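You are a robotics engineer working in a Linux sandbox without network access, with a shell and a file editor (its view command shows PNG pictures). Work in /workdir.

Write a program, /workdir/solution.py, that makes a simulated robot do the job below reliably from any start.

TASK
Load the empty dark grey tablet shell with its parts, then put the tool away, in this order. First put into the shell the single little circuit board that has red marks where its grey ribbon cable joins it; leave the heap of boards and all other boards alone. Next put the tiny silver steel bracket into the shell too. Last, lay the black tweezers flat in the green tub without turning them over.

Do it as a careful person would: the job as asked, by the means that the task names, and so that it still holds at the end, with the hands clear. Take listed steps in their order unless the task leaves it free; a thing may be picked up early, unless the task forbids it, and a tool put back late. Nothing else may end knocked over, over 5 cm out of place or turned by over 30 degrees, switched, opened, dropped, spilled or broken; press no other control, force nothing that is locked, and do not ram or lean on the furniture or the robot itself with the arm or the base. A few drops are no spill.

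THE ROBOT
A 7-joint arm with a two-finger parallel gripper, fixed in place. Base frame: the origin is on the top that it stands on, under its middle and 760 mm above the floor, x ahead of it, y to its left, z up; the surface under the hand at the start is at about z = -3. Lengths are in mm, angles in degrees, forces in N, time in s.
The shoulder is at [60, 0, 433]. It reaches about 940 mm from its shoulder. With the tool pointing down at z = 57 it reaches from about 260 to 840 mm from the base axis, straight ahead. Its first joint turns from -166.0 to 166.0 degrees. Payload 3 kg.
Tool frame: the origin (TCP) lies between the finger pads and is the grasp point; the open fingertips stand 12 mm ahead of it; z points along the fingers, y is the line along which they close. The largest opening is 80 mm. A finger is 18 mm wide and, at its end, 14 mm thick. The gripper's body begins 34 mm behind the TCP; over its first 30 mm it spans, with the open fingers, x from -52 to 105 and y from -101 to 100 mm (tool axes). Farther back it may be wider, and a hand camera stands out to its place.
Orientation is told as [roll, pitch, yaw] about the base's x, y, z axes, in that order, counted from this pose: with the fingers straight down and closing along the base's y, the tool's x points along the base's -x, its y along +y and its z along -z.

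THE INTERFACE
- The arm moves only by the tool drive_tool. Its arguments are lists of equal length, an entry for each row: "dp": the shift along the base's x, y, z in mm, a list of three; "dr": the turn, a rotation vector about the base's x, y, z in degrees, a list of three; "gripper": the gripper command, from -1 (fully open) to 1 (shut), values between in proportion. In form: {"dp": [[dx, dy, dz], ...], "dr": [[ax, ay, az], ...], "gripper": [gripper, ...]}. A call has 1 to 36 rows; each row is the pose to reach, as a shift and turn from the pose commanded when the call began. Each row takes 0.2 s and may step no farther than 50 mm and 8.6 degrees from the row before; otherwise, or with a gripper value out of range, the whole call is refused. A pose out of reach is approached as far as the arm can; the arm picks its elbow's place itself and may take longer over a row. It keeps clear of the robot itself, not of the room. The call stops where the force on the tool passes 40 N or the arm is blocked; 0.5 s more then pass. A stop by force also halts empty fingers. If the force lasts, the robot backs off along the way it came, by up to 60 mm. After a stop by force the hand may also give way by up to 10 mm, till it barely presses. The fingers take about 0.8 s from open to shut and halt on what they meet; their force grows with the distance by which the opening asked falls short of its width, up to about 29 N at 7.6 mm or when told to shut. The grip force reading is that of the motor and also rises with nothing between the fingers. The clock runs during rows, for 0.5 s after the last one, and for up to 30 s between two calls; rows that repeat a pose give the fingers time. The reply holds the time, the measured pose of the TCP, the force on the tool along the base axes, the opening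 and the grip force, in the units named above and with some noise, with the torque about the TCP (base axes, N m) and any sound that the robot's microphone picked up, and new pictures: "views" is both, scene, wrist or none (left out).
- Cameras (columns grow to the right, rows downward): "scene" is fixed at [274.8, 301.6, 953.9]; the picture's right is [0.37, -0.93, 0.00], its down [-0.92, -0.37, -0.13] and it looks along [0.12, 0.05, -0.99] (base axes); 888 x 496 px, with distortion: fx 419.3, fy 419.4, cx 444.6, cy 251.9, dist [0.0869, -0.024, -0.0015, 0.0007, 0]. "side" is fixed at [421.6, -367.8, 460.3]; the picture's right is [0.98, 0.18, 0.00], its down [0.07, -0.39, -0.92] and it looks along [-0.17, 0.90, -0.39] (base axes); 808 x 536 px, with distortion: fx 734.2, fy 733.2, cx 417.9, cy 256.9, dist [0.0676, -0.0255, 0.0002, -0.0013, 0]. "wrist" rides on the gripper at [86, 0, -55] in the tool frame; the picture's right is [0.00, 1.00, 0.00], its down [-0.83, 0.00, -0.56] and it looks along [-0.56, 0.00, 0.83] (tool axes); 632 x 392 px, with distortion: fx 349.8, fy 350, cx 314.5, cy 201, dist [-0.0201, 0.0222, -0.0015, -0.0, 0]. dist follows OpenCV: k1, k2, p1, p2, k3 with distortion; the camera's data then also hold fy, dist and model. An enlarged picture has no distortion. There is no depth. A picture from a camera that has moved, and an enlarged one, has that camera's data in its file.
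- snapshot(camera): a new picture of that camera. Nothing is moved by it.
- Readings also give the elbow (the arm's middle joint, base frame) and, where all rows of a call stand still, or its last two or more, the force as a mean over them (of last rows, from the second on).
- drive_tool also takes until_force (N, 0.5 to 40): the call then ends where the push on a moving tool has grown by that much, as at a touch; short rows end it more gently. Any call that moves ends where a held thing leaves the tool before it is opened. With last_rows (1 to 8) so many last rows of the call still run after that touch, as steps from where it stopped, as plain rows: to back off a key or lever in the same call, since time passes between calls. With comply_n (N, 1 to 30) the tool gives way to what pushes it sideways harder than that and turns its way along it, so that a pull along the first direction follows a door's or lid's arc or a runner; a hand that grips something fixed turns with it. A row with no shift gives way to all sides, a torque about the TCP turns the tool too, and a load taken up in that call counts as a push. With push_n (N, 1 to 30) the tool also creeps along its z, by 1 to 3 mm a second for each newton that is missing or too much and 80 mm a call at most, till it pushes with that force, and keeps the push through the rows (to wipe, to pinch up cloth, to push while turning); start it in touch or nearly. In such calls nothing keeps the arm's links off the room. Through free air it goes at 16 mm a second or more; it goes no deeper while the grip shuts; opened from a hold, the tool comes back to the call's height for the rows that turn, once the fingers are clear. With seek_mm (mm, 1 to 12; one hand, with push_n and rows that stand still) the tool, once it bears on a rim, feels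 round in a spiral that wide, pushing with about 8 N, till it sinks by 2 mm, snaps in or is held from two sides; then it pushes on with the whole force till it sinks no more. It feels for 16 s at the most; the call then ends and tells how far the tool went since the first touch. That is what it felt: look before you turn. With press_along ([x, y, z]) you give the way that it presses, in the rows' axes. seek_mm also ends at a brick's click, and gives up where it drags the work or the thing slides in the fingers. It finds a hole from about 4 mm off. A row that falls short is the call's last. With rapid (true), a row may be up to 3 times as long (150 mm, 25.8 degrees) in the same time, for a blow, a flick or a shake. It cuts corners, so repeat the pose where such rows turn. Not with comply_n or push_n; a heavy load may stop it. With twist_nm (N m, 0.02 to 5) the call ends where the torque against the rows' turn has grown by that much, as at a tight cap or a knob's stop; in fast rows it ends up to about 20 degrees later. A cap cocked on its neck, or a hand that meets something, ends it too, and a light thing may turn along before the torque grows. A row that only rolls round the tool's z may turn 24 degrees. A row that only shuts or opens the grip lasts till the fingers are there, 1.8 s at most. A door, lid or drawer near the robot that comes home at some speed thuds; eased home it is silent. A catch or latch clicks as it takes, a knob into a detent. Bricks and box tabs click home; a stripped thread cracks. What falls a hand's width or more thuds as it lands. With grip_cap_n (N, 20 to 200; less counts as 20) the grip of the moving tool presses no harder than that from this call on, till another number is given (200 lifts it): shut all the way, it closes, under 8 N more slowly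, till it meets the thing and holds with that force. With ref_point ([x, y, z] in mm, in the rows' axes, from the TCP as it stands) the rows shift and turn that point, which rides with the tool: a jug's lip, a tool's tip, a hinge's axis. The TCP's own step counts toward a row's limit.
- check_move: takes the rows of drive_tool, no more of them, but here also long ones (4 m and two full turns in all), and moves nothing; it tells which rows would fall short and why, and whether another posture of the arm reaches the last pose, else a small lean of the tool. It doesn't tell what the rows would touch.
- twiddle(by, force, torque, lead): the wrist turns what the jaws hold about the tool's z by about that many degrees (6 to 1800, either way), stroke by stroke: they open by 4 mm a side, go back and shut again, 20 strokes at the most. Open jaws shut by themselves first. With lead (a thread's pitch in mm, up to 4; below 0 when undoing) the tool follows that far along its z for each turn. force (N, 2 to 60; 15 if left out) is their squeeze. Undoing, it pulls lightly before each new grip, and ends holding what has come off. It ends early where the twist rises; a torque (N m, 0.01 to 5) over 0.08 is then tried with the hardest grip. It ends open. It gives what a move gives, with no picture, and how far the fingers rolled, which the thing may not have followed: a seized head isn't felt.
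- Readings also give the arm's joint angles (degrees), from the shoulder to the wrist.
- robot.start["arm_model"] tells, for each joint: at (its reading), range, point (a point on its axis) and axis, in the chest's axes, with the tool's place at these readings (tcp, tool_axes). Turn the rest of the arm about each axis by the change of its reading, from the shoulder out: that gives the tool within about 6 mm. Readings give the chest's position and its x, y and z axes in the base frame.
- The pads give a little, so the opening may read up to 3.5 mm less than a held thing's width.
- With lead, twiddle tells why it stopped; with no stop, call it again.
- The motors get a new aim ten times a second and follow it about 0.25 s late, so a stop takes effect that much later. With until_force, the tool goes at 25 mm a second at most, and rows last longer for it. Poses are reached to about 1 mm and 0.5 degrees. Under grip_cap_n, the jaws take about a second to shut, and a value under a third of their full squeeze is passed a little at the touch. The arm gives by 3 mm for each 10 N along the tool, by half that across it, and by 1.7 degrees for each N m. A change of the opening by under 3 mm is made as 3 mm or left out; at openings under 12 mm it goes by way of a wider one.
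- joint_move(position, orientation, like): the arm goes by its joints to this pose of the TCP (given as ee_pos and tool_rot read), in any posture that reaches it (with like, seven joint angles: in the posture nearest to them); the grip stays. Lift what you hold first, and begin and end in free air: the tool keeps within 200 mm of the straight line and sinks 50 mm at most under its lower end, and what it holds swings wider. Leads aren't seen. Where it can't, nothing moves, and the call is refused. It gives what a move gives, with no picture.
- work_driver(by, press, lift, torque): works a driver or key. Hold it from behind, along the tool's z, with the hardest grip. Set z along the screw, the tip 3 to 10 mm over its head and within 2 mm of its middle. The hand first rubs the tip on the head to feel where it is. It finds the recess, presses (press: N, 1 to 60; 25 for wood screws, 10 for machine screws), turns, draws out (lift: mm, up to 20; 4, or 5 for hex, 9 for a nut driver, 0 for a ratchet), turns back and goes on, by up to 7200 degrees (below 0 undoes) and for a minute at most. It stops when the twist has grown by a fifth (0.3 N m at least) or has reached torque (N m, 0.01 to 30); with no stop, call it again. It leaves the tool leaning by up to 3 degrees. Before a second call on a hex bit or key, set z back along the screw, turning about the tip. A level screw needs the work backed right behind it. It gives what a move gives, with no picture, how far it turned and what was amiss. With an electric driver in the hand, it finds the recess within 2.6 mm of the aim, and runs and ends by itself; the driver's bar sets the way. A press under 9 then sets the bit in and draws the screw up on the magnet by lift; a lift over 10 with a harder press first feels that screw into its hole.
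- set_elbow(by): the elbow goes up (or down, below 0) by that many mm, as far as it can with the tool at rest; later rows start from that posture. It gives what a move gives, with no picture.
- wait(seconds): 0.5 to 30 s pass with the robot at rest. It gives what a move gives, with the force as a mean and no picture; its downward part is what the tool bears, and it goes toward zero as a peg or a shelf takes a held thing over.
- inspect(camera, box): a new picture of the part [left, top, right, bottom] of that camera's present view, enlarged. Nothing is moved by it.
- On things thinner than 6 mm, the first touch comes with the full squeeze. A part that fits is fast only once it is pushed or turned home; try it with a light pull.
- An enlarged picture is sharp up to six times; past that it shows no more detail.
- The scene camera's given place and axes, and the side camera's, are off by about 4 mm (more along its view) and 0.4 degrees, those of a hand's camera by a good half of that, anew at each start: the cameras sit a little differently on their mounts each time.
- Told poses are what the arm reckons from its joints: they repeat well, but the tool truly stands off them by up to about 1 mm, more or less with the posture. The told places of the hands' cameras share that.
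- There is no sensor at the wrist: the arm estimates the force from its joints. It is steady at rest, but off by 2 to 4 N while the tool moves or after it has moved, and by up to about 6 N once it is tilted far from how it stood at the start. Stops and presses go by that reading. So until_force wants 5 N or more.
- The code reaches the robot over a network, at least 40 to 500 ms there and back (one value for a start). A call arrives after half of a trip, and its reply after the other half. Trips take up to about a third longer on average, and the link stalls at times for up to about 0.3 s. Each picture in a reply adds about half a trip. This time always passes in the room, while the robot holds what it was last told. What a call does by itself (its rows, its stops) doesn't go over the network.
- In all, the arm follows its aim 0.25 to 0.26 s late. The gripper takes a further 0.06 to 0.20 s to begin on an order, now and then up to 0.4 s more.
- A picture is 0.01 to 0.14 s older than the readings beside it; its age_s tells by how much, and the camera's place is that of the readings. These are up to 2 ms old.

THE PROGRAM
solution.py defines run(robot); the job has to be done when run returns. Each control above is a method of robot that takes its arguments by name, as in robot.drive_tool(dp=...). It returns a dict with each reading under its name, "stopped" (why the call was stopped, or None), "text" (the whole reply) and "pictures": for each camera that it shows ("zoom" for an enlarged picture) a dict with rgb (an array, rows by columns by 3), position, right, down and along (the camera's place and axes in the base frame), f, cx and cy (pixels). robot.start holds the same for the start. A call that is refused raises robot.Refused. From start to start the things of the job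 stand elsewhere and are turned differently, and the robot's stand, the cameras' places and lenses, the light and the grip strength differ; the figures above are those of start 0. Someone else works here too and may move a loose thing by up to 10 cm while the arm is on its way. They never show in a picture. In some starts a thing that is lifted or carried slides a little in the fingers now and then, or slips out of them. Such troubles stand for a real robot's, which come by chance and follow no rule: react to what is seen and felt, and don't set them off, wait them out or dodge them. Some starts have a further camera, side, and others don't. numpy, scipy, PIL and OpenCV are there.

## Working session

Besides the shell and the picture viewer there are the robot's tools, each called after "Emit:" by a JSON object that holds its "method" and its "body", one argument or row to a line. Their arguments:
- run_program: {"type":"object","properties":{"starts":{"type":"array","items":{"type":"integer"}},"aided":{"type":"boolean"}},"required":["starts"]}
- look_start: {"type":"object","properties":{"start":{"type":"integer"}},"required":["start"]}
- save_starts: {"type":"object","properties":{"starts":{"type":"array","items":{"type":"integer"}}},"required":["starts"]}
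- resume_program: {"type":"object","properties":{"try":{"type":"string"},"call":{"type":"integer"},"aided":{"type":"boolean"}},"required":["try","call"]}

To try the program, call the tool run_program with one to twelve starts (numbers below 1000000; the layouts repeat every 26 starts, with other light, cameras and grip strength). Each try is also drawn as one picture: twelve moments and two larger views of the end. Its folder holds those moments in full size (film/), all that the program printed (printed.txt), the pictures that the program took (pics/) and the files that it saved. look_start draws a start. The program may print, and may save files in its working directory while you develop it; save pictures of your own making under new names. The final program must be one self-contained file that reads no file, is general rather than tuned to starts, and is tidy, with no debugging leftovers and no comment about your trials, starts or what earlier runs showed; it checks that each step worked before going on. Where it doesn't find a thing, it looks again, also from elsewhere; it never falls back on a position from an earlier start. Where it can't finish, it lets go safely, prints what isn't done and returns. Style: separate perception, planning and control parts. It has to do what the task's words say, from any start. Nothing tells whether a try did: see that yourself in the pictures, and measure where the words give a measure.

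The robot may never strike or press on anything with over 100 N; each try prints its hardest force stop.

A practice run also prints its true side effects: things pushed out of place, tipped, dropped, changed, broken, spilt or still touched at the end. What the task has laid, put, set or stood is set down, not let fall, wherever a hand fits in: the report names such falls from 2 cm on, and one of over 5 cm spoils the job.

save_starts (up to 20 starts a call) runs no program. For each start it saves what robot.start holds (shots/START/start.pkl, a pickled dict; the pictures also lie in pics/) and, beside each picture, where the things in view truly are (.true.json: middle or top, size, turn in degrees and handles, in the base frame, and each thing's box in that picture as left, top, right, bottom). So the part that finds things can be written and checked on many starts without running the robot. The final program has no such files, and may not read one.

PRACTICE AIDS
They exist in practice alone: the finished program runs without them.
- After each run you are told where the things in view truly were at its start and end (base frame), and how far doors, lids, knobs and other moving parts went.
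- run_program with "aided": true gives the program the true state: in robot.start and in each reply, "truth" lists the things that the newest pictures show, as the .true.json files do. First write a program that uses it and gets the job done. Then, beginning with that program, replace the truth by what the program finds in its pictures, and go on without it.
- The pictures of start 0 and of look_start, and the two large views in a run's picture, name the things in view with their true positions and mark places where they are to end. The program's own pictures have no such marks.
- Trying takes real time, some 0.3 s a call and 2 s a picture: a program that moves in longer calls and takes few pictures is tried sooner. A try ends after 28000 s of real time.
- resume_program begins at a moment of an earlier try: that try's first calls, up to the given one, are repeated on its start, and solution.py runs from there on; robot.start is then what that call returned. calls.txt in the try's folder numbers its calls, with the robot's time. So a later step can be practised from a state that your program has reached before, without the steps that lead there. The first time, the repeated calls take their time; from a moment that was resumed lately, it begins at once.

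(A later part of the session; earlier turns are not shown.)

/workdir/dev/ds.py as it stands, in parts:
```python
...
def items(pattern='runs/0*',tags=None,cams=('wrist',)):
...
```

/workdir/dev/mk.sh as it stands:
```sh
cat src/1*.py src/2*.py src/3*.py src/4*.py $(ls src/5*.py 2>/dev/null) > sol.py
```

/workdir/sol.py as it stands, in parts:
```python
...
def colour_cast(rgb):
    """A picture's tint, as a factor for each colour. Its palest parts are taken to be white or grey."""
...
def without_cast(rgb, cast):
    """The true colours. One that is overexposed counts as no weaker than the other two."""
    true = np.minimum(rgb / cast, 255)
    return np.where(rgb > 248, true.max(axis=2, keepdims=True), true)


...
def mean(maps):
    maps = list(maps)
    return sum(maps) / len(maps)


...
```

View /tmp/c.png

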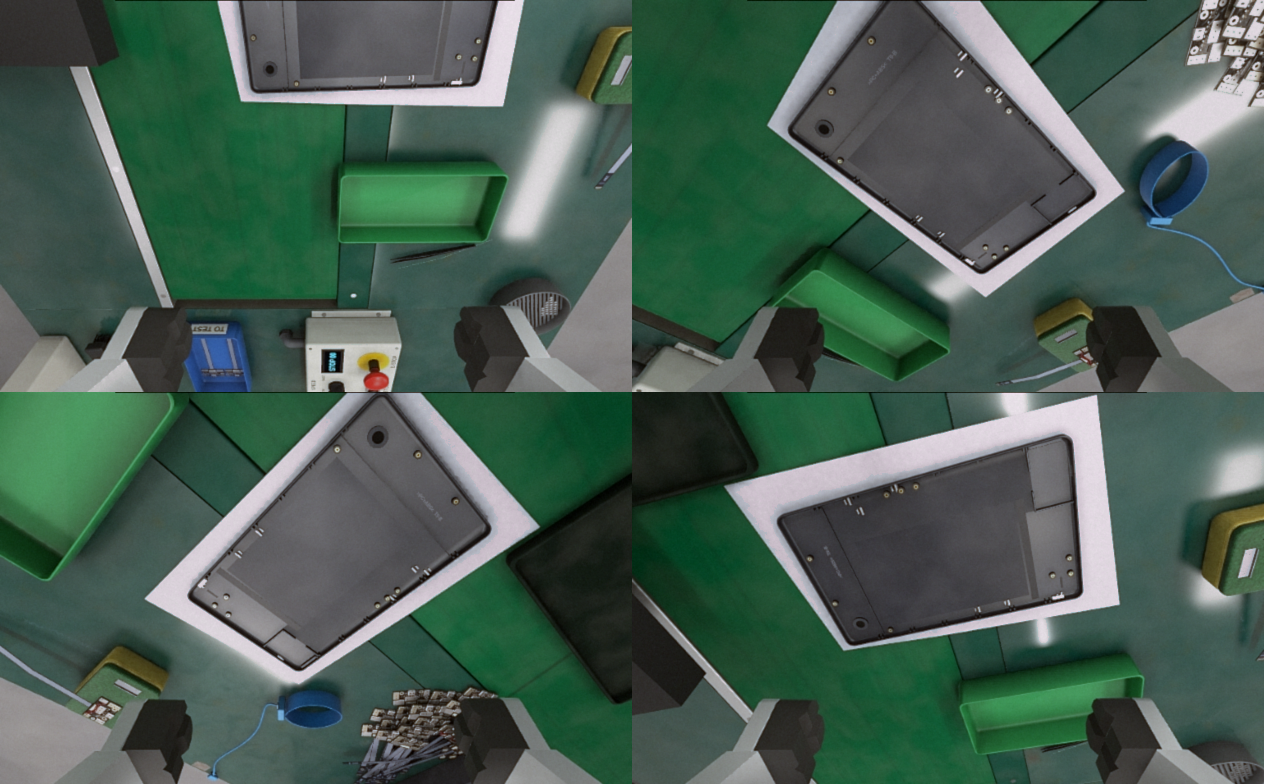

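Emit:
{"method": "save_starts", "body": {
  "starts": [2001,2002,2003,2004,2005,2006,2007,2008,2009,2010,2011,2012,2013,2014,2015,2016,2017,2018,2019,2020]
}}

```text
shots/2001: start.pkl, pics/000_scene.true.json, pics/000_wrist.true.json, pics/000_side.true.json
shots/2002: start.pkl, pics/000_scene.true.json, pics/000_wrist.true.json, pics/000_side.true.json
shots/2003: start.pkl, pics/000_scene.true.json, pics/000_wrist.true.json, pics/000_side.true.json
shots/2004: start.pkl, pics/000_scene.true.json, pics/000_wrist.true.json, pics/000_side.true.json
shots/2005: start.pkl, pics/000_scene.true.json, pics/000_wrist.true.json, pics/000_side.true.json
shots/2006: start.pkl, pics/000_scene.true.json, pics/000_wrist.true.json, pics/000_side.true.json
shots/2007: start.pkl, pics/000_scene.true.json, pics/000_wrist.true.json, pics/000_side.true.json
shots/2008: start.pkl, pics/000_scene.true.json, pics/000_wrist.true.json, pics/000_side.true.json
shots/2009: start.pkl, pics/000_scene.true.json, pics/000_wrist.true.json, pics/000_side.true.json
shots/2010: start.pkl, pics/000_scene.true.json, pics/000_wrist.true.json, pics/000_side.true.json
shots/2011: start.pkl, pics/000_scene.true.json, pics/000_wrist.true.json, pics/000_side.true.json
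shots/2012: start.pkl, pics/000_scene.true.json, pics/000_wrist.true.json, pics/000_side.true.json
shots/2013: start.pkl, pics/000_scene.true.json, pics/000_wrist.true.json, pics/000_side.true.json
shots/2014: start.pkl, pics/000_scene.true.json, pics/000_wrist.true.json, pics/000_side.true.json
shots/2015: start.pkl, pics/000_scene.true.json, pics/000_wrist.true.json, pics/000_side.true.json
shots/2016: start.pkl, pics/000_scene.true.json, pics/000_wrist.true.json, pics/000_side.true.json
shots/2017: start.pkl, pics/000_scene.true.json, pics/000_wrist.true.json, pics/000_side.true.json
shots/2018: start.pkl, pics/000_scene.true.json, pics/000_wrist.true.json, pics/000_side.true.json
shots/2019: start.pkl, pics/000_scene.true.json, pics/000_wrist.true.json, pics/000_side.true.json
shots/2020: start.pkl, pics/000_scene.true.json, pics/000_wrist.true.json, pics/000_side.true.json
```

Emit:
{"method": "save_starts", "body": {
  "starts": [2021,2022,2023,2024,2025,2026,2027,2028,2029,2030,2031,2032,2033,2034,2035,2036,2037,2038,2039,2040]
}}

```text
shots/2021: start.pkl, pics/000_scene.true.json, pics/000_wrist.true.json, pics/000_side.true.json
shots/2022: start.pkl, pics/000_scene.true.json, pics/000_wrist.true.json, pics/000_side.true.json
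shots/2023: start.pkl, pics/000_scene.true.json, pics/000_wrist.true.json, pics/000_side.true.json
shots/2024: start.pkl, pics/000_scene.true.json, pics/000_wrist.true.json, pics/000_side.true.json
shots/2025: start.pkl, pics/000_scene.true.json, pics/000_wrist.true.json, pics/000_side.true.json
shots/2026: start.pkl, pics/000_scene.true.json, pics/000_wrist.true.json, pics/000_side.true.json
shots/2027: start.pkl, pics/000_scene.true.json, pics/000_wrist.true.json, pics/000_side.true.json
shots/2028: start.pkl, pics/000_scene.true.json, pics/000_wrist.true.json, pics/000_side.true.json
shots/2029: start.pkl, pics/000_scene.true.json, pics/000_wrist.true.json, pics/000_side.true.json
shots/2030: start.pkl, pics/000_scene.true.json, pics/000_wrist.true.json, pics/000_side.true.json
shots/2031: start.pkl, pics/000_scene.true.json, pics/000_wrist.true.json, pics/000_side.true.json
shots/2032: start.pkl, pics/000_scene.true.json, pics/000_wrist.true.json, pics/000_side.true.json
shots/2033: start.pkl, pics/000_scene.true.json, pics/000_wrist.true.json, pics/000_side.true.json
shots/2034: start.pkl, pics/000_scene.true.json, pics/000_wrist.true.json, pics/000_side.true.json
shots/2035: start.pkl, pics/000_scene.true.json, pics/000_wrist.true.json, pics/000_side.true.json
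shots/2036: start.pkl, pics/000_scene.true.json, pics/000_wrist.true.json, pics/000_side.true.json
shots/2037: start.pkl, pics/000_scene.true.json, pics/000_wrist.true.json, pics/000_side.true.json
shots/2038: start.pkl, pics/000_scene.true.json, pics/000_wrist.true.json, pics/000_side.true.json
shots/2039: start.pkl, pics/000_scene.true.json, pics/000_wrist.true.json, pics/000_side.true.json
shots/2040: start.pkl, pics/000_scene.true.json, pics/000_wrist.true.json, pics/000_side.true.json
```

Emit:
{"method": "save_starts", "body": {
  "starts": [2041,2042,2043,2044,2045,2046,2047,2048,2049,2050,2051,2052,2053,2054,2055,2056,2057,2058,2059,2060]
}}

```text
shots/2041: start.pkl, pics/000_scene.true.json, pics/000_wrist.true.json, pics/000_side.true.json
shots/2042: start.pkl, pics/000_scene.true.json, pics/000_wrist.true.json, pics/000_side.true.json
shots/2043: start.pkl, pics/000_scene.true.json, pics/000_wrist.true.json, pics/000_side.true.json
shots/2044: start.pkl, pics/000_scene.true.json, pics/000_wrist.true.json, pics/000_side.true.json
shots/2045: start.pkl, pics/000_scene.true.json, pics/000_wrist.true.json, pics/000_side.true.json
shots/2046: start.pkl, pics/000_scene.true.json, pics/000_wrist.true.json, pics/000_side.true.json
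shots/2047: start.pkl, pics/000_scene.true.json, pics/000_wrist.true.json, pics/000_side.true.json
shots/2048: start.pkl, pics/000_scene.true.json, pics/000_wrist.true.json, pics/000_side.true.json
shots/2049: start.pkl, pics/000_scene.true.json, pics/000_wrist.true.json, pics/000_side.true.json
shots/2050: start.pkl, pics/000_scene.true.json, pics/000_wrist.true.json, pics/000_side.true.json
shots/2051: start.pkl, pics/000_scene.true.json, pics/000_wrist.true.json, pics/000_side.true.json
shots/2052: start.pkl, pics/000_scene.true.json, pics/000_wrist.true.json, pics/000_side.true.json
shots/2053: start.pkl, pics/000_scene.true.json, pics/000_wrist.true.json, pics/000_side.true.json
shots/2054: start.pkl, pics/000_scene.true.json, pics/000_wrist.true.json, pics/000_side.true.json
shots/2055: start.pkl, pics/000_scene.true.json, pics/000_wrist.true.json, pics/000_side.true.json
shots/2056: start.pkl, pics/000_scene.true.json, pics/000_wrist.true.json, pics/000_side.true.json
shots/2057: start.pkl, pics/000_scene.true.json, pics/000_wrist.true.json, pics/000_side.true.json
shots/2058: start.pkl, pics/000_scene.true.json, pics/000_wrist.true.json, pics/000_side.true.json
shots/2059: start.pkl, pics/000_scene.true.json, pics/000_wrist.true.json, pics/000_side.true.json
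shots/2060: start.pkl, pics/000_scene.true.json, pics/000_wrist.true.json, pics/000_side.true.json
```

Emit:
{"method": "save_starts", "body": {
  "starts": [2061,2062,2063,2064,2065,2066,2067,2068,2069,2070,2071,2072,2073,2074,2075,2076,2077,2078,2079,2080]
}}

```text
shots/2061: start.pkl, pics/000_scene.true.json, pics/000_wrist.true.json, pics/000_side.true.json
shots/2062: start.pkl, pics/000_scene.true.json, pics/000_wrist.true.json, pics/000_side.true.json
shots/2063: start.pkl, pics/000_scene.true.json, pics/000_wrist.true.json, pics/000_side.true.json
shots/2064: start.pkl, pics/000_scene.true.json, pics/000_wrist.true.json, pics/000_side.true.json
shots/2065: start.pkl, pics/000_scene.true.json, pics/000_wrist.true.json, pics/000_side.true.json
shots/2066: start.pkl, pics/000_scene.true.json, pics/000_wrist.true.json, pics/000_side.true.json
shots/2067: start.pkl, pics/000_scene.true.json, pics/000_wrist.true.json, pics/000_side.true.json
shots/2068: start.pkl, pics/000_scene.true.json, pics/000_wrist.true.json, pics/000_side.true.json
shots/2069: start.pkl, pics/000_scene.true.json, pics/000_wrist.true.json, pics/000_side.true.json
shots/2070: start.pkl, pics/000_scene.true.json, pics/000_wrist.true.json, pics/000_side.true.json
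shots/2071: start.pkl, pics/000_scene.true.json, pics/000_wrist.true.json, pics/000_side.true.json
shots/2072: start.pkl, pics/000_scene.true.json, pics/000_wrist.true.json, pics/000_side.true.json
shots/2073: start.pkl, pics/000_scene.true.json, pics/000_wrist.true.json, pics/000_side.true.json
shots/2074: start.pkl, pics/000_scene.true.json, pics/000_wrist.true.json, pics/000_side.true.json
shots/2075: start.pkl, pics/000_scene.true.json, pics/000_wrist.true.json, pics/000_side.true.json
shots/2076: start.pkl, pics/000_scene.true.json, pics/000_wrist.true.json, pics/000_side.true.json
shots/2077: start.pkl, pics/000_scene.true.json, pics/000_wrist.true.json, pics/000_side.true.json
shots/2078: start.pkl, pics/000_scene.true.json, pics/000_wrist.true.json, pics/000_side.true.json
shots/2079: start.pkl, pics/000_scene.true.json, pics/000_wrist.true.json, pics/000_side.true.json
shots/2080: start.pkl, pics/000_scene.true.json, pics/000_wrist.true.json, pics/000_side.true.json
```

Emit:
{"method": "save_starts", "body": {
  "starts": [2081,2082,2083,2084,2085,2086,2087,2088,2089,2090,2091,2092,2093,2094,2095,2096,2097,2098,2099,2100]
}}

```text
shots/2081: start.pkl, pics/000_scene.true.json, pics/000_wrist.true.json, pics/000_side.true.json
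shots/2082: start.pkl, pics/000_scene.true.json, pics/000_wrist.true.json, pics/000_side.true.json
shots/2083: start.pkl, pics/000_scene.true.json, pics/000_wrist.true.json, pics/000_side.true.json
shots/2084: start.pkl, pics/000_scene.true.json, pics/000_wrist.true.json, pics/000_side.true.json
shots/2085: start.pkl, pics/000_scene.true.json, pics/000_wrist.true.json, pics/000_side.true.json
shots/2086: start.pkl, pics/000_scene.true.json, pics/000_wrist.true.json, pics/000_side.true.json
shots/2087: start.pkl, pics/000_scene.true.json, pics/000_wrist.true.json, pics/000_side.true.json
shots/2088: start.pkl, pics/000_scene.true.json, pics/000_wrist.true.json, pics/000_side.true.json
shots/2089: start.pkl, pics/000_scene.true.json, pics/000_wrist.true.json, pics/000_side.true.json
shots/2090: start.pkl, pics/000_scene.true.json, pics/000_wrist.true.json, pics/000_side.true.json
shots/2091: start.pkl, pics/000_scene.true.json, pics/000_wrist.true.json, pics/000_side.true.json
shots/2092: start.pkl, pics/000_scene.true.json, pics/000_wrist.true.json, pics/000_side.true.json
shots/2093: start.pkl, pics/000_scene.true.json, pics/000_wrist.true.json, pics/000_side.true.json
shots/2094: start.pkl, pics/000_scene.true.json, pics/000_wrist.true.json, pics/000_side.true.json
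shots/2095: start.pkl, pics/000_scene.true.json, pics/000_wrist.true.json, pics/000_side.true.json
shots/2096: start.pkl, pics/000_scene.true.json, pics/000_wrist.true.json, pics/000_side.true.json
shots/2097: start.pkl, pics/000_scene.true.json, pics/000_wrist.true.json, pics/000_side.true.json
shots/2098: start.pkl, pics/000_scene.true.json, pics/000_wrist.true.json, pics/000_side.true.json
shots/2099: start.pkl, pics/000_scene.true.json, pics/000_wrist.true.json, pics/000_side.true.json
shots/2100: start.pkl, pics/000_scene.true.json, pics/000_wrist.true.json, pics/000_side.true.json
```

Emit:
{"method": "save_starts", "body": {
  "starts": [2101,2102,2103,2104,2105,2106,2107,2108,2109,2110,2111,2112,2113,2114,2115,2116,2117,2118,2119,2120]
}}

```text
shots/2101: start.pkl, pics/000_scene.true.json, pics/000_wrist.true.json, pics/000_side.true.json
shots/2102: start.pkl, pics/000_scene.true.json, pics/000_wrist.true.json, pics/000_side.true.json
shots/2103: start.pkl, pics/000_scene.true.json, pics/000_wrist.true.json, pics/000_side.true.json
shots/2104: start.pkl, pics/000_scene.true.json, pics/000_wrist.true.json, pics/000_side.true.json
shots/2105: start.pkl, pics/000_scene.true.json, pics/000_wrist.true.json, pics/000_side.true.json
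shots/2106: start.pkl, pics/000_scene.true.json, pics/000_wrist.true.json, pics/000_side.true.json
shots/2107: start.pkl, pics/000_scene.true.json, pics/000_wrist.true.json, pics/000_side.true.json
shots/2108: start.pkl, pics/000_scene.true.json, pics/000_wrist.true.json, pics/000_side.true.json
shots/2109: start.pkl, pics/000_scene.true.json, pics/000_wrist.true.json, pics/000_side.true.json
shots/2110: start.pkl, pics/000_scene.true.json, pics/000_wrist.true.json, pics/000_side.true.json
shots/2111: start.pkl, pics/000_scene.true.json, pics/000_wrist.true.json, pics/000_side.true.json
shots/2112: start.pkl, pics/000_scene.true.json, pics/000_wrist.true.json, pics/000_side.true.json
shots/2113: start.pkl, pics/000_scene.true.json, pics/000_wrist.true.json, pics/000_side.true.json
shots/2114: start.pkl, pics/000_scene.true.json, pics/000_wrist.true.json, pics/000_side.true.json
shots/2115: start.pkl, pics/000_scene.true.json, pics/000_wrist.true.json, pics/000_side.true.json
shots/2116: start.pkl, pics/000_scene.true.json, pics/000_wrist.true.json, pics/000_side.true.json
shots/2117: start.pkl, pics/000_scene.true.json, pics/000_wrist.true.json, pics/000_side.true.json
shots/2118: start.pkl, pics/000_scene.true.json, pics/000_wrist.true.json, pics/000_side.true.json
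shots/2119: start.pkl, pics/000_scene.true.json, pics/000_wrist.true.json, pics/000_side.true.json
shots/2120: start.pkl, pics/000_scene.true.json, pics/000_wrist.true.json, pics/000_side.true.json
```

Emit:
{"method": "save_starts", "body": {
  "starts": [2121,2122,2123,2124,2125,2126,2127,2128,2129,2130,2131,2132,2133,2134,2135,2136,2137,2138,2139,2140]
}}

```text
shots/2121: start.pkl, pics/000_scene.true.json, pics/000_wrist.true.json, pics/000_side.true.json
shots/2122: start.pkl, pics/000_scene.true.json, pics/000_wrist.true.json, pics/000_side.true.json
shots/2123: start.pkl, pics/000_scene.true.json, pics/000_wrist.true.json, pics/000_side.true.json
shots/2124: start.pkl, pics/000_scene.true.json, pics/000_wrist.true.json, pics/000_side.true.json
shots/2125: start.pkl, pics/000_scene.true.json, pics/000_wrist.true.json, pics/000_side.true.json
shots/2126: start.pkl, pics/000_scene.true.json, pics/000_wrist.true.json, pics/000_side.true.json
shots/2127: start.pkl, pics/000_scene.true.json, pics/000_wrist.true.json, pics/000_side.true.json
shots/2128: start.pkl, pics/000_scene.true.json, pics/000_wrist.true.json, pics/000_side.true.json
shots/2129: start.pkl, pics/000_scene.true.json, pics/000_wrist.true.json, pics/000_side.true.json
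shots/2130: start.pkl, pics/000_scene.true.json, pics/000_wrist.true.json, pics/000_side.true.json
shots/2131: start.pkl, pics/000_scene.true.json, pics/000_wrist.true.json, pics/000_side.true.json
shots/2132: start.pkl, pics/000_scene.true.json, pics/000_wrist.true.json, pics/000_side.true.json
shots/2133: start.pkl, pics/000_scene.true.json, pics/000_wrist.true.json, pics/000_side.true.json
shots/2134: start.pkl, pics/000_scene.true.json, pics/000_wrist.true.json, pics/000_side.true.json
shots/2135: start.pkl, pics/000_scene.true.json, pics/000_wrist.true.json, pics/000_side.true.json
shots/2136: start.pkl, pics/000_scene.true.json, pics/000_wrist.true.json, pics/000_side.true.json
shots/2137: start.pkl, pics/000_scene.true.json, pics/000_wrist.true.json, pics/000_side.true.json
shots/2138: start.pkl, pics/000_scene.true.json, pics/000_wrist.true.json, pics/000_side.true.json
shots/2139: start.pkl, pics/000_scene.true.json, pics/000_wrist.true.json, pics/000_side.true.json
shots/2140: start.pkl, pics/000_scene.true.json, pics/000_wrist.true.json, pics/000_side.true.json
```

Emit:
{"method": "save_starts", "body": {
  "starts": [2141,2142,2143,2144,2145,2146,2147,2148,2149,2150,2151,2152,2153,2154,2155,2156,2157,2158,2159,2160]
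}}

```text
shots/2141: start.pkl, pics/000_scene.true.json, pics/000_wrist.true.json, pics/000_side.true.json
shots/2142: start.pkl, pics/000_scene.true.json, pics/000_wrist.true.json, pics/000_side.true.json
shots/2143: start.pkl, pics/000_scene.true.json, pics/000_wrist.true.json, pics/000_side.true.json
shots/2144: start.pkl, pics/000_scene.true.json, pics/000_wrist.true.json, pics/000_side.true.json
shots/2145: start.pkl, pics/000_scene.true.json, pics/000_wrist.true.json, pics/000_side.true.json
shots/2146: start.pkl, pics/000_scene.true.json, pics/000_wrist.true.json, pics/000_side.true.json
shots/2147: start.pkl, pics/000_scene.true.json, pics/000_wrist.true.json, pics/000_side.true.json
shots/2148: start.pkl, pics/000_scene.true.json, pics/000_wrist.true.json, pics/000_side.true.json
shots/2149: start.pkl, pics/000_scene.true.json, pics/000_wrist.true.json, pics/000_side.true.json
shots/2150: start.pkl, pics/000_scene.true.json, pics/000_wrist.true.json, pics/000_side.true.json
shots/2151: start.pkl, pics/000_scene.true.json, pics/000_wrist.true.json, pics/000_side.true.json
shots/2152: start.pkl, pics/000_scene.true.json, pics/000_wrist.true.json, pics/000_side.true.json
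shots/2153: start.pkl, pics/000_scene.true.json, pics/000_wrist.true.json, pics/000_side.true.json
shots/2154: start.pkl, pics/000_scene.true.json, pics/000_wrist.true.json, pics/000_side.true.json
shots/2155: start.pkl, pics/000_scene.true.json, pics/000_wrist.true.json, pics/000_side.true.json
shots/2156: start.pkl, pics/000_scene.true.json, pics/000_wrist.true.json, pics/000_side.true.json
shots/2157: start.pkl, pics/000_scene.true.json, pics/000_wrist.true.json, pics/000_side.true.json
shots/2158: start.pkl, pics/000_scene.true.json, pics/000_wrist.true.json, pics/000_side.true.json
shots/2159: start.pkl, pics/000_scene.true.json, pics/000_wrist.true.json, pics/000_side.true.json
shots/2160: start.pkl, pics/000_scene.true.json, pics/000_wrist.true.json, pics/000_side.true.json
```

```bash
cd /workdir && cat > dev/camstats.py <<'EOF'
import glob, sys, numpy as np, cv2, pickle
from PIL import Image
sys.path.insert(0,'.')
import sol
seen={}
for p in sorted(glob.glob('runs/*/pics/000_wrist.png'))+sorted(glob.glob('shots/*/pics/000_wrist.png')):
    s=p.split('/')[1].split('start')[-1]
    seen[int(s)]=p
print(len(seen))
np.set_printoptions(precision=2,suppress=True,linewidth=200)
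names=['castR','castB','median','p97','p3','noise','sharp','sat']
out={}
for cam in ('wrist','scene'):
    rows=[]
    for s,p in sorted(seen.items()):
        w=np.array(Image.open(p.replace('wrist',cam)).convert('RGB'))
        c=sol.colour_cast(w); g=w[...,1].astype(np.float32)
        t=sol.without_cast(w.astype(np.float32),c)
        noise=np.mean(np.minimum(np.abs(g-cv2.medianBlur(g,5)),8))
        gr=lambda a: np.hypot(cv2.Sobel(a,-1,1,0),cv2.Sobel(a,-1,0,1))
        g0=gr(g);g2=gr(cv2.GaussianBlur(g,(0,0),2))
        sharp=np.percentile(g0,99.5)/np.percentile(g2,99.5)
        sat=np.percentile(np.log(t[...,1]+8)-np.log(t[...,0]+8),90)
        rows.append((s,c[0],c[2],np.median(g),np.percentile(g,97),np.percentile(g,3),noise,sharp,sat))
    rows=np.array(rows); out[cam]=rows
    print(cam)
    for i,n in enumerate(names,1):
        o=np.argsort(rows[:,i])
        f=lambda idx:' '.join(f'{int(rows[j,0])}:{rows[j,i]:.2f}' for j in idx)
        print(f'{n:7s} med {np.median(rows[:,i]):.2f} | low {f(o[:5])} | high {f(o[::-1][:5])}')
pickle.dump(out,open('/tmp/camstats.pkl','wb'))
EOF
python3 dev/camstats.py
```

```text
303
wrist
castR   med 0.99 | low 2008:0.89 214:0.89 2035:0.90 2129:0.92 2041:0.93 | high 247:1.36 37:1.11 14:1.11 225:1.09 2020:1.07
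castB   med 0.99 | low 247:0.81 2075:0.89 2094:0.92 2091:0.92 14:0.92 | high 133:1.16 2083:1.11 1016:1.11 2008:1.10 1003:1.10
median  med 102.00 | low 2041:69.00 2003:76.00 223607:79.00 99:81.00 22:82.00 | high 2125:138.00 225:135.00 2110:134.00 2058:130.00 2150:130.00
p97     med 228.00 | low 133:131.00 2109:154.00 1017:157.00 257:164.00 99:166.00 | high 92:255.00 211:255.00 2120:255.00 2123:255.00 2124:255.00
p3      med 39.00 | low 2041:17.00 2003:22.00 210:23.00 7:23.00 2036:24.00 | high 2057:66.00 2118:59.00 1007:55.00 259:54.00 2077:54.00
noise   med 1.38 | low 2109:0.53 213:0.71 2099:0.74 2026:0.76 2122:0.78 | high 214:2.33 18:2.26 13:2.21 95:2.19 866025:2.18
sharp   med 2.31 | low 259:1.69 2122:1.70 213:1.76 2150:1.76 88:1.78 | high 90:3.30 2027:3.17 214:3.16 2073:3.14 2148:3.11
sat     med 0.93 | low 133:0.01 2057:0.02 2109:0.02 2083:0.04 1017:0.06 | high 90:1.12 153:1.10 22:1.09 1012:1.09 2039:1.08
scene
castR   med 1.00 | low 2025:0.92 2072:0.93 240:0.93 12:0.93 88:0.94 | high 2088:1.09 2095:1.09 231:1.09 215:1.08 2084:1.08
castB   med 1.00 | low 2088:0.91 215:0.93 2084:0.93 2049:0.93 2140:0.93 | high 2013:1.09 240:1.08 11:1.08 2150:1.07 2093:1.07
median  med 107.00 | low 2080:70.00 2025:72.00 2023:77.00 13:79.00 2122:80.00 | high 1006:167.00 1005:156.00 15:150.00 1018:149.00 222:147.00
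p97     med 241.00 | low 2084:168.00 2080:175.00 2023:180.00 2025:181.00 2145:189.00 | high 577215:255.00 693147:255.00 2100:255.00 100:255.00 71:255.00
p3      med 39.00 | low 2080:24.00 2122:26.00 263:26.00 2023:26.00 2025:26.00 | high 1006:74.00 1005:61.00 2113:58.00 71:58.00 2124:58.00
noise   med 1.35 | low 2149:0.81 2019:0.85 2114:0.88 42:0.88 2054:0.88 | high 23:2.35 2147:2.28 2001:2.27 77:2.26 24:2.23
sharp   med 2.63 | low 2149:2.17 242:2.19 219:2.21 2106:2.21 2007:2.22 | high 2121:3.06 2122:3.05 230:3.00 2047:3.00 45:2.99
sat     med 0.79 | low 1018:0.36 2054:0.38 2146:0.38 2150:0.38 141:0.38 | high 2083:1.00 1008:0.99 2030:0.99 100:0.98 2025:0.98
```

```bash
cd /workdir && bash dev/mk.sh; cp sol.py solution.py; cp sol.py final_v3.py; awk 'length>116' solution.py; python3 dev/unused.py sol.py; wc -l solution.py
```

```text
def run 1632
1647 solution.py
```

Emit:
{"method": "run_program", "body": {
  "starts": [247,2041,2003,2125,2110,2057,2109,2083,2122,1006,2080,2008]
}}

```text
start 247: the program ran to its end; ended at 205 s after 88 calls; force stops 0; side effects: none; picture: runs/061_start247/film.png
truly, at the start (base frame, mm): returned board middle [170.0, 720.0, 34.0], turned 0.0 degrees; tablet shell middle [121.0, 426.0, 6.0], turned -178.0 degrees; steel bracket middle [170.0, 665.0, 34.0], turned 180.0 degrees; tweezers middle [426.0, 543.0, 4.0], turned 104.0 degrees; green pass tub inside top [330.0, 500.0, 2.0], turned 180.0 degrees; foam sheet middle [118.0, 429.0, 0.0], its own corners [[214.0, 582.0, 1.0], [27.0, 561.0, 1.0], [21.0, 276.0, -2.0], [208.0, 297.0, -2.0]], 100% lying open; green pass tub middle [330.0, 500.0, 18.0], turned 180.0 degrees; wrist strap middle [-8.0, 572.0, 11.0], its own corners [[14.0, 595.0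, 1.0], [17.0, 593.0, 1.0], [16.0, 593.0, 22.0], [14.0, 595.0, 22.0]], 17% lying open; strap snap middle [19.0, 598.0, 11.0], turned 44.0 degrees; charging board middle [-83.0, 481.0, 1.0], turned 142.0 degrees; charging board middle [-105.0, 477.0, 13.0], turned 128.0 degrees; charging board middle [-114.0, 451.0, 3.0], turned 126.0 degrees; charging board middle [-103.0, 493.0, 5.0], turned 132.0 degrees; charging board middle [-93.0, 522.0, 2.0], turned 125.0 degrees; charging board middle [-120.0, 506.0, 19.0], turned 126.0 degrees; charging board middle [-125.0, 486.0, 15.0], turned 120.0 degrees
truly, at the end (base frame, mm): returned board middle [121.0, 466.0, 5.0], turned -69.0 degrees; tablet shell middle [121.0, 426.0, 5.0], turned -178.0 degrees; steel bracket middle [101.0, 403.0, 5.0], turned 131.0 degrees; tweezers middle [329.0, 498.0, 6.0], turned 90.0 degrees; green pass tub inside top [330.0, 500.0, 2.0], turned 180.0 degrees; ribbon cable middle [138.0, 423.0, 4.0], turned to 0.6 degrees (shut 0.0, open 120.0); ribbon cable middle [162.0, 362.0, 5.0], turned to -2.9 degrees (shut 0.0, open 120.0); foam sheet middle [118.0, 429.0, 0.0], its own corners [[214.0, 582.0, 1.0], [27.0, 561.0, 1.0], [21.0, 276.0, -2.0], [208.0, 297.0, -2.0]], 100% lying open; wrist strap middle [-8.0, 572.0, 11.0], its own corners [[14.0, 595.0, 1.0], [17.0, 593.0, 1.0], [16.0, 593.0, 22.0], [14.0, 595.0, 22.0]], 17% lying open; charging board middle [-83.0, 481.0, 1.0], turned 142.0 degrees; charging board middle [-105.0, 477.0, 13.0], turned 128.0 degrees; strap snap middle [19.0, 598.0, 11.0], turned 44.0 degrees; charging board middle [-114.0, 451.0, 3.0], turned 126.0 degrees; charging board middle [-103.0, 493.0, 5.0], turned 132.0 degrees; charging board middle [-125.0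, 486.0, 15.0], turned 120.0 degrees; charging board middle [-93.0, 522.0, 2.0], turned 125.0 degrees
truly, parts that move: ribbon cable turns from 0 (shut) to 120 (open) degrees: 4.4 at the start, 4.4 to 4.4 on the way, 4.4 at the end; ribbon cable turns from 0 (shut) to 120 (open) degrees: 8.2 at the start, 8.2 to 8.7 on the way, 8.7 at the end; tweezer leg turns from 0 (shut) to 3 (open) degrees: -0 at the start, -0 to 2.8 on the way, -0 at the end; ribbon cable turns from 0 (shut) to 120 (open) degrees: -8.6 at the start, -8.6 to -8.6 on the way, -8.6 at the end; ribbon cable turns from 0 (shut) to 120 (open) degrees: 4.4 at the start, 4.1 to 4.4 on the way, 4.1 at the end; ribbon cable turns from 0 (shut) to 120 (open) degrees: 8.8 at the start, 8.8 to 8.9 on the way, 8.9 at the end; ribbon cable turns from 0 (shut) to 120 (open) degrees: 9 at the start, 9 to 9 on the way, 9 at the end; ribbon cable turns from 0 (shut) to 120 (open) degrees: 13.9 at the start, 13.9 to 13.9 on the way, 13.9 at the end
Done: board into the shell.
Done: bracket into the shell.
Done: tweezers into the tub.

start 2041: the program ran to its end; ended at 222 s after 86 calls; force stops 0; side effects: none; picture: runs/061_start2041/film.png
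truly, at the start (base frame, mm): returned board middle [170.0, 720.0, 34.0], turned 0.0 degrees; tablet shell middle [121.0, 426.0, 6.0], turned -178.0 degrees; steel bracket middle [170.0, 665.0, 34.0], turned 180.0 degrees; tweezers middle [426.0, 543.0, 4.0], turned 104.0 degrees; green pass tub inside top [330.0, 500.0, 2.0], turned -180.0 degrees; face-down charging board middle [-196.0, 482.0, 15.0], turned 83.0 degrees; ribbon cable middle [-190.0, 528.0, 14.0], turned to -2.4 degrees (shut 0.0, open 120.0); cover tray middle [-382.0, 660.0, 185.0], turned 1.0 degrees; charging board middle [-132.0, 524.0, 20.0], turned 113.0 degrees; charging board middle [-180.0, 477.0, 14.0], turned 87.0 degrees; ribbon cable middle [-178.0, 523.0, 12.0], turned to -3.5 degrees (shut 0.0, open 120.0); ribbon cable middle [-177.0, 542.0, 13.0], turned to 4.0 degrees (shut 0.0, open 120.0); ribbon cable middle [-169.0, 520.0, 11.0], turned to 0.8 degrees (shut 0.0, open 120.0); ribbon cable middle [-148.0, 526.0, 14.0], turned to -0.2 degrees (shut 0.0, open 120.0); face-down charging board middle [-203.0, 505.0, 9.0], turned 54.0 degrees; charging board middle [-156.0, 476.0, 14.0], turned 106.0 degrees
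truly, at the end (base frame, mm): returned board middle [121.0, 469.0, 5.0], turned -68.0 degrees; tablet shell middle [121.0, 426.0, 5.0], turned -178.0 degrees; steel bracket middle [102.0, 404.0, 5.0], turned 122.0 degrees; tweezers middle [328.0, 496.0, 6.0], turned 90.0 degrees; green pass tub inside top [330.0, 500.0, 2.0], turned -180.0 degrees; ribbon cable middle [138.0, 426.0, 4.0], turned to 0.6 degrees (shut 0.0, open 120.0); foam sheet middle [117.0, 429.0, 0.0], its own corners [[214.0, 582.0, 1.0], [27.0, 561.0, 1.0], [21.0, 276.0, -2.0], [208.0, 297.0, -2.0]], 100% lying open; ribbon cable middle [162.0, 365.0, 5.0], turned to -2.8 degrees (shut 0.0, open 120.0); wrist strap middle [-9.0, 572.0, 11.0], its own corners [[14.0, 595.0, 1.0], [16.0, 593.0, 1.0], [16.0, 593.0, 22.0], [13.0, 595.0, 22.0]], 17% lying open; charging board middle [-83.0, 481.0, 1.0], turned 142.0 degrees; charging board middle [-105.0, 477.0, 13.0], turned 128.0 degrees; strap snap middle [19.0, 598.0, 11.0], turned 44.0 degrees; charging board middle [-114.0, 451.0, 3.0], turned 126.0 degrees; charging board middle [-104.0, 493.0, 5.0], turned 132.0 degrees; charging board middle [-125.0, 486.0, 15.0], turned 120.0 degrees; charging board middle [-93.0, 522.0, 2.0], turned 125.0 degrees
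truly, parts that move: ribbon cable turns from 0 (shut) to 120 (open) degrees: -2.4 at the start, -2.4 to -2.4 on the way, -2.4 at the end; ribbon cable turns from 0 (shut) to 120 (open) degrees: -3.5 at the start, -3.5 to -3.5 on the way, -3.5 at the end; ribbon cable turns from 0 (shut) to 120 (open) degrees: 4 at the start, 4 to 4 on the way, 4 at the end; ribbon cable turns from 0 (shut) to 120 (open) degrees: 0.8 at the start, 0.8 to 0.8 on the way, 0.8 at the end; ribbon cable turns from 0 (shut) to 120 (open) degrees: -0.2 at the start, -0.2 to -0.2 on the way, -0.2 at the end; ribbon cable turns from 0 (shut) to 120 (open) degrees: 4.4 at the start, 3.8 to 4.4 on the way, 3.8 at the end; ribbon cable turns from 0 (shut) to 120 (open) degrees: 8.2 at the start, 8.2 to 9.4 on the way, 9.4 at the end; tweezer leg turns from 0 (shut) to 3 (open) degrees: -0 at the start, -0 to 2.8 on the way, -0 at the end
Done: board into the shell.
Done: bracket into the shell.
Done: tweezers into the tub.

start 2003: the program ran to its end; ended at 264 s after 106 calls; force stops 0; side effects: none; picture: runs/061_start2003/film.png
truly, at the start (base frame, mm): returned board middle [-20.0, -780.0, 34.0], turned 90.0 degrees; tablet shell middle [274.0, -829.0, 6.0], turned -88.0 degrees; steel bracket middle [29.0, -784.0, 34.0], turned 61.0 degrees; tweezers middle [137.0, -482.0, 4.0], turned 157.0 degrees; green pass tub inside top [200.0, -620.0, 2.0], turned -90.0 degrees; belt speed dial middle [289.0, -265.0, 65.0], turned to 0.0 degrees (shut 0.0, open 90.0); emergency stop middle [231.0, -335.0, 86.0], slid to 0.0 (shut 0.0, open 6.0); belt mains switch middle [289.0, -203.0, 65.0], turned to 90.0 degrees (shut 0.0, open 90.0); belt stop button middle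 [225.0, -253.0, 62.0], slid to -0.0 (shut 0.0, open 4.0); belt start button middle [225.0, -203.0, 62.0], slid to -0.0 (shut 0.0, open 4.0); ribbon cable middle [477.0, -324.0, 3.0], turned to -0.6 degrees (shut 0.0, open 120.0); ribbon cable middle [477.0, -258.0, 3.0], turned to 0.6 degrees (shut 0.0, open 120.0); blue test tub middle [500.0, -275.0, 18.0], turned 0.0 degrees; charging board middle [477.0, -212.0, 4.0], turned -90.0 degrees; ribbon cable middle [523.0, -324.0, 3.0], turned to -0.6 degrees (shut 0.0, open 120.0); ribbon cable middle [523.0, -258.0, 3.0], turned to 0.6 degrees (shut 0.0, open 120.0)
truly, at the end (base frame, mm): returned board middle [306.0, -799.0, 5.0], turned -159.0 degrees; tablet shell middle [274.0, -829.0, 5.0], turned -88.0 degrees; steel bracket middle [239.0, -795.0, 5.0], turned 48.0 degrees; tweezers middle [198.0, -621.0, 6.0], turned 180.0 degrees; green pass tub inside top [200.0, -620.0, 2.0], turned -90.0 degrees; ribbon cable middle [263.0, -815.0, 4.0], turned to 0.6 degrees (shut 0.0, open 120.0); ribbon cable middle [201.0, -839.0, 6.0], turned to -4.2 degrees (shut 0.0, open 120.0); foam sheet middle [271.0, -833.0, 0.0], its own corners [[118.0, -736.0, 1.0], [139.0, -923.0, 1.0], [424.0, -929.0, -2.0], [403.0, -742.0, -2.0]], 100% lying open; green pass tub middle [200.0, -620.0, 18.0], turned -90.0 degrees; tweezer leg middle [200.0, -618.0, 6.0], turned to -0.0 degrees (shut 0.0, open 3.0); strap snap middle [102.0, -931.0, 11.0], turned 134.0 degrees; wrist strap middle [128.0, -959.0, 11.0], its own corners [[104.0, -936.0, 1.0], [107.0, -934.0, 1.0], [107.0, -934.0, 22.0], [104.0, -937.0, 22.0]], 17% lying open; sponge middle [-6.0, -775.0, 16.0]; charging board middle [219.0, -1033.0, 1.0], turned -128.0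 degrees; charging board middle [223.0, -1056.0, 13.0], turned -142.0 degrees; charging board middle [178.0, -1043.0, 2.0], turned -145.0 degrees
truly, parts that move: belt speed dial turns from 0 (shut) to 90 (open) degrees: 0 at the start, 0 to 0 on the way, 0 at the end; emergency stop slides from 0 (shut) to 6 (open) mm: 0 at the start, 0 to 0 on the way, 0 at the end; belt mains switch turns from 0 (shut) to 90 (open) degrees: 90 at the start, 90 to 90 on the way, 90 at the end; belt stop button slides from 0 (shut) to 4 (open) mm: -0 at the start, -0 to -0 on the way, -0 at the end; belt start button slides from 0 (shut) to 4 (open) mm: -0 at the start, -0 to -0 on the way, -0 at the end; ribbon cable turns from 0 (shut) to 120 (open) degrees: -0.6 at the start, -0.6 to -0.6 on the way, -0.6 at the end; ribbon cable turns from 0 (shut) to 120 (open) degrees: 0.6 at the start, 0.6 to 0.6 on the way, 0.6 at the end; ribbon cable turns from 0 (shut) to 120 (open) degrees: -0.6 at the start, -0.6 to -0.6 on the way, -0.6 at the end
Another attempt for the board: it slipped
Done: board into the shell.
Done: bracket into the shell.
Done: tweezers into the tub.

start 2125: the program ran to its end; ended at 202 s after 88 calls; force stops 0; side effects: none; picture: runs/061_start2125/film.png
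truly, at the start (base frame, mm): returned board middle [720.0, 30.0, 34.0], turned -90.0 degrees; tablet shell middle [426.0, 79.0, 6.0], turned 92.0 degrees; steel bracket middle [678.0, 18.0, 34.0], turned -134.0 degrees; tweezers middle [790.0, 70.0, 4.0], turned 91.0 degrees; green pass tub inside top [500.0, -130.0, 2.0], turned 90.0 degrees; charging board middle [447.0, 336.0, 10.0], turned 26.0 degrees; charging board middle [423.0, 337.0, 3.0], turned 22.0 degrees; face-down charging board middle [444.0, 353.0, 5.0], turned 19.0 degrees; face-down charging board middle [423.0, 377.0, 2.0], turned 7.0 degrees; face-down charging board middle [441.0, 388.0, 8.0], turned 0.0 degrees; charging board middle [476.0, 356.0, 14.0], turned 16.0 degrees; charging board middle [451.0, 314.0, 3.0], turned 36.0 degrees; charging board middle [477.0, 305.0, 13.0], turned 38.0 degrees; charging board middle [486.0, 325.0, 15.0], turned 30.0 degrees; charging board middle [457.0, 377.0, 7.0], turned 6.0 degrees; charging board middle [477.0, 380.0, 14.0], turned -3.0 degrees
truly, at the end (base frame, mm): returned board middle [399.0, 100.0, 5.0], turned -28.0 degrees; tablet shell middle [426.0, 79.0, 5.0], turned 92.0 degrees; steel bracket middle [412.0, 45.0, 5.0], turned -179.0 degrees; tweezers middle [499.0, -127.0, 6.0], turned 0.0 degrees; green pass tub inside top [500.0, -130.0, 2.0], turned 90.0 degrees; ribbon cable middle [439.0, 78.0, 4.0], turned to 0.6 degrees (shut 0.0, open 120.0); foam sheet middle [429.0, 83.0, 0.0], its own corners [[582.0, -14.0, 1.0], [561.0, 173.0, 1.0], [276.0, 179.0, -2.0], [297.0, -8.0, -2.0]], 100% lying open; ribbon cable middle [497.0, 46.0, 6.0], turned to -4.1 degrees (shut 0.0, open 120.0); green pass tub middle [500.0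, -130.0, 18.0], turned 90.0 degrees; tweezer leg middle [497.0, -130.0, 6.0], turned to -0.0 degrees (shut 0.0, open 3.0); wrist strap middle [572.0, 209.0, 11.0], its own corners [[595.0, 186.0, 1.0], [593.0, 184.0, 1.0], [593.0, 184.0, 22.0], [595.0, 187.0, 22.0]], 17% lying open; strap snap middle [598.0, 181.0, 11.0], turned -46.0 degrees; charging board middle [481.0, 283.0, 1.0], turned 52.0 degrees; charging board middle [477.0, 305.0, 13.0], turned 38.0 degrees; charging board middle [493.0, 304.0, 5.0], turned 42.0 degrees; charging board middle [451.0, 314.0, 3.0], turned 36.0 degrees
truly, parts that move: ribbon cable turns from 0 (shut) to 120 (open) degrees: 4.4 at the start, 4.4 to 4.4 on the way, 4.4 at the end; ribbon cable turns from 0 (shut) to 120 (open) degrees: 8.2 at the start, 8.2 to 8.8 on the way, 8.8 at the end; tweezer leg turns from 0 (shut) to 3 (open) degrees: -0 at the start, -0 to 2.8 on the way, -0 at the end; ribbon cable turns from 0 (shut) to 120 (open) degrees: 4.7 at the start, 4.2 to 4.7 on the way, 4.2 at the end; ribbon cable turns from 0 (shut) to 120 (open) degrees: 9 at the start, 9 to 9 on the way, 9 at the end; ribbon cable turns from 0 (shut) to 120 (open) degrees: 6.4 at the start, 6.4 to 6.4 on the way, 6.4 at the end; ribbon cable turns from 0 (shut) to 120 (open) degrees: 9.1 at the start, 9.1 to 9.3 on the way, 9.3 at the end; ribbon cable turns from 0 (shut) to 120 (open) degrees: 6.7 at the start, 6.7 to 6.7 on the way, 6.7 at the end
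Done: board into the shell.
Done: bracket into the shell.
Done: tweezers into the tub.

start 2110: the program ran to its end; ended at 208 s after 90 calls; force stops 0; side effects: none; picture: runs/061_start2110/film.png
truly, at the start (base frame, mm): returned board middle [417.0, 531.0, 34.0], turned -45.0 degrees; tablet shell middle [230.0, 384.0, 5.0], turned 134.0 degrees; steel bracket middle [392.0, 475.0, 34.0], turned -165.0 degrees; tweezers middle [601.0, 400.0, 4.0], turned -95.0 degrees; green pass tub inside top [375.0, 262.0, 2.0], turned 135.0 degrees; ribbon cable middle [449.0, 498.0, 31.0], turned to 4.4 degrees (shut 0.0, open 120.0); green pass tub middle [375.0, 262.0, 18.0], turned 135.0 degrees; ribbon cable middle [495.0, 452.0, 21.0], turned to 8.2 degrees (shut 0.0, open 120.0); sponge middle [403.0, 516.0, 16.0]; foam sheet middle [174.0, 362.0, 0.0], its own corners [[351.0, 401.0, 1.0], [203.0, 519.0, 1.0], [-2.0, 322.0, -2.0], [145.0, 204.0, -2.0]], 100% lying open; strap snap middle [224.0, 551.0, 11.0], turned -1.0 degrees; tweezer leg middle [598.0, 402.0, 4.0], turned to -0.0 degrees (shut 0.0, open 3.0); wrist strap middle [186.0, 552.0, 11.0], its own corners [[219.0, 553.0, 1.0], [218.0, 549.0, 1.0], [218.0, 549.0, 22.0], [218.0, 553.0, 22.0]], 17% lying open; earth cord middle [279.0, 629.0, 2.0]
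truly, at the end (base frame, mm): returned board middle [193.0, 359.0, 5.0], turned 23.0 degrees; tablet shell middle [230.0, 384.0, 5.0], turned 134.0 degrees; steel bracket middle [232.0, 420.0, 5.0], turned -156.0 degrees; tweezers middle [374.0, 261.0, 6.0], turned -136.0 degrees; green pass tub inside top [375.0, 262.0, 2.0], turned 135.0 degrees; ribbon cable middle [235.0, 377.0, 4.0], turned to 0.6 degrees (shut 0.0, open 120.0); ribbon cable middle [295.0, 403.0, 4.0], turned to -0.6 degrees (shut 0.0, open 120.0); foam sheet middle [174.0, 362.0, 0.0], its own corners [[351.0, 401.0, 1.0], [203.0, 519.0, 1.0], [-2.0, 322.0, -2.0], [145.0, 204.0, -2.0]], 100% lying open; strap snap middle [224.0, 551.0, 11.0], turned -1.0 degrees; wrist strap middle [186.0, 552.0, 11.0], its own corners [[219.0, 553.0, 1.0], [218.0, 549.0, 1.0], [218.0, 549.0, 22.0], [218.0, 553.0, 22.0]], 17% lying open; sponge middle [403.0, 516.0, 16.0]; green pass tub middle [375.0, 262.0, 18.0], turned 135.0 degrees; tweezer leg middle [373.0, 265.0, 6.0], turned to -0.0 degrees (shut 0.0, open 3.0); charging board middle [69.0, 540.0, 1.0], turned 97.0 degrees; charging board middle [91.0, 576.0, 2.0], turned 80.0 degrees; charging board middle [51.0, 553.0, 13.0], turned 83.0 degrees
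truly, parts that move: ribbon cable turns from 0 (shut) to 120 (open) degrees: 4.4 at the start, 4.2 to 4.4 on the way, 4.2 at the end; ribbon cable turns from 0 (shut) to 120 (open) degrees: 8.2 at the start, 8.2 to 9.2 on the way, 9.2 at the end; tweezer leg turns from 0 (shut) to 3 (open) degrees: -0 at the start, -0 to 2.8 on the way, -0 at the end; emergency stop slides from 0 (shut) to 6 (open) mm: 0 at the start, 0 to 0 on the way, 0 at the end; belt speed dial turns from 0 (shut) to 90 (open) degrees: 0 at the start, 0 to 0 on the way, 0 at the end; belt stop button slides from 0 (shut) to 4 (open) mm: -0 at the start, -0 to -0 on the way, -0 at the end; ribbon cable turns from 0 (shut) to 120 (open) degrees: -0.6 at the start, -0.6 to -0.6 on the way, -0.6 at the end; ribbon cable turns from 0 (shut) to 120 (open) degrees: -8.6 at the start, -8.6 to -8.6 on the way, -8.6 at the end
Done: board into the shell.
Done: bracket into the shell.
Done: tweezers into the tub.

start 2057: the program ran to its end; ended at 326 s after 129 calls; force stops 0; side effects: none; picture: runs/061_start2057/film.png
truly, at the start (base frame, mm): returned board middle [670.0, -619.0, 34.0], turned -90.0 degrees; tablet shell middle [440.0, -573.0, 5.0], turned 97.0 degrees; steel bracket middle [624.0, -597.0, 34.0], turned -148.0 degrees; tweezers middle [530.0, -705.0, 4.0], turned -10.0 degrees; green pass tub inside top [450.0, -780.0, 2.0], turned 90.0 degrees; cover tray middle [610.0, -67.0, 185.0], turned -89.0 degrees; foam tray middle [606.0, -64.0, 144.0], turned 91.0 degrees; foam tray middle [600.0, -67.0, 103.0], turned 91.0 degrees; foam tray middle [596.0, -63.0, 62.0], turned 90.0 degrees; foam tray middle [588.0, -67.0, 21.0], turned 91.0 degrees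; ribbon cable middle [557.0, -245.0, 5.0], turned to 4.4 degrees (shut 0.0, open 120.0); ribbon cable middle [538.0, -248.0, 3.0], turned to 0.1 degrees (shut 0.0, open 120.0); ribbon cable middle [534.0, -263.0, 11.0], turned to -4.2 degrees (shut 0.0, open 120.0); ribbon cable middle [543.0, -268.0, 13.0], turned to 0.8 degrees (shut 0.0, open 120.0); ribbon cable middle [548.0, -266.0, 10.0], turned to 0.9 degrees (shut 0.0, open 120.0); ribbon cable middle [563.0, -262.0, 8.0], turned to -2.8 degrees (shut 0.0, open 120.0)
truly, at the end (base frame, mm): returned board middle [465.0, -549.0, 5.0], turned -143.0 degrees; tablet shell middle [443.0, -576.0, 5.0], turned 102.0 degrees; steel bracket middle [449.0, -610.0, 5.0], turned -168.0 degrees; tweezers middle [390.0, -756.0, 6.0], turned -21.0 degrees; green pass tub inside top [414.0, -758.0, 2.0], turned 90.0 degrees; ribbon cable middle [429.0, -577.0, 4.0], turned to 0.6 degrees (shut 0.0, open 120.0); ribbon cable middle [376.0, -617.0, 5.0], turned to -3.2 degrees (shut 0.0, open 120.0); foam sheet middle [379.0, -567.0, 0.0], its own corners [[532.0, -664.0, 1.0], [511.0, -477.0, 1.0], [226.0, -471.0, -2.0], [247.0, -658.0, -2.0]], 100% lying open; green pass tub middle [414.0, -758.0, 18.0], turned 90.0 degrees; tweezer leg middle [387.0, -758.0, 6.0], turned to -0.0 degrees (shut 0.0, open 3.0); strap snap middle [548.0, -468.0, 11.0], turned -46.0 degrees; wrist strap middle [522.0, -441.0, 11.0], its own corners [[546.0, -463.0, 1.0], [543.0, -466.0, 1.0], [543.0, -466.0, 22.0], [546.0, -463.0, 22.0]], 17% lying open; sponge middle [637.0, -589.0, 16.0]; charging board middle [431.0, -367.0, 1.0], turned 52.0 degrees; charging board middle [472.0, -357.0, 2.0], turned 35.0 degrees; charging board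 middle [427.0, -344.0, 13.0], turned 38.0 degrees
truly, parts that move: ribbon cable turns from 0 (shut) to 120 (open) degrees: 4.4 at the start, 4.4 to 4.4 on the way, 4.4 at the end; ribbon cable turns from 0 (shut) to 120 (open) degrees: 0.1 at the start, 0.1 to 0.1 on the way, 0.1 at the end; ribbon cable turns from 0 (shut) to 120 (open) degrees: -4.2 at the start, -4.2 to -4.2 on the way, -4.2 at the end; ribbon cable turns from 0 (shut) to 120 (open) degrees: 0.8 at the start, 0.8 to 0.8 on the way, 0.8 at the end; ribbon cable turns from 0 (shut) to 120 (open) degrees: 0.9 at the start, 0.9 to 0.9 on the way, 0.9 at the end; ribbon cable turns from 0 (shut) to 120 (open) degrees: -2.8 at the start, -2.8 to -2.8 on the way, -2.8 at the end; ribbon cable turns from 0 (shut) to 120 (open) degrees: 4.4 at the start, 4.4 to 4.4 on the way, 4.4 at the end; ribbon cable turns from 0 (shut) to 120 (open) degrees: 8.2 at the start, 8.2 to 8.7 on the way, 8.7 at the end
Done: board into the shell.
Done: bracket into the shell.
Done: tweezers into the tub.

start 2109: the program ran to its end; ended at 302 s after 133 calls; force stops 0; side effects: none; picture: runs/061_start2109/film.png
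truly, at the start (base frame, mm): returned board middle [670.0, -620.0, 34.0], turned -90.0 degrees; tablet shell middle [440.0, -573.0, 5.0], turned 97.0 degrees; steel bracket middle [624.0, -597.0, 34.0], turned -148.0 degrees; tweezers middle [529.0, -705.0, 4.0], turned -10.0 degrees; green pass tub inside top [450.0, -780.0, 2.0], turned 90.0 degrees; cover tray middle [610.0, -68.0, 185.0], turned -89.0 degrees; foam tray middle [606.0, -65.0, 144.0], turned 91.0 degrees; foam tray middle [600.0, -67.0, 103.0], turned 90.0 degrees; foam tray middle [596.0, -63.0, 62.0], turned 90.0 degrees; foam tray middle [588.0, -67.0, 21.0], turned 90.0 degrees; face-down charging board middle [455.0, -247.0, 9.0], turned -36.0 degrees; ribbon cable middle [478.0, -260.0, 14.0], turned to -2.4 degrees (shut 0.0, open 120.0); face-down charging board middle [432.0, -254.0, 15.0], turned -7.0 degrees; charging board middle [426.0, -246.0, 8.0], turned -10.0 degrees; ribbon cable middle [502.0, -262.0, 10.0], turned to 4.2 degrees (shut 0.0, open 120.0); ribbon cable middle [557.0, -246.0, 5.0], turned to 4.4 degrees (shut 0.0, open 120.0)
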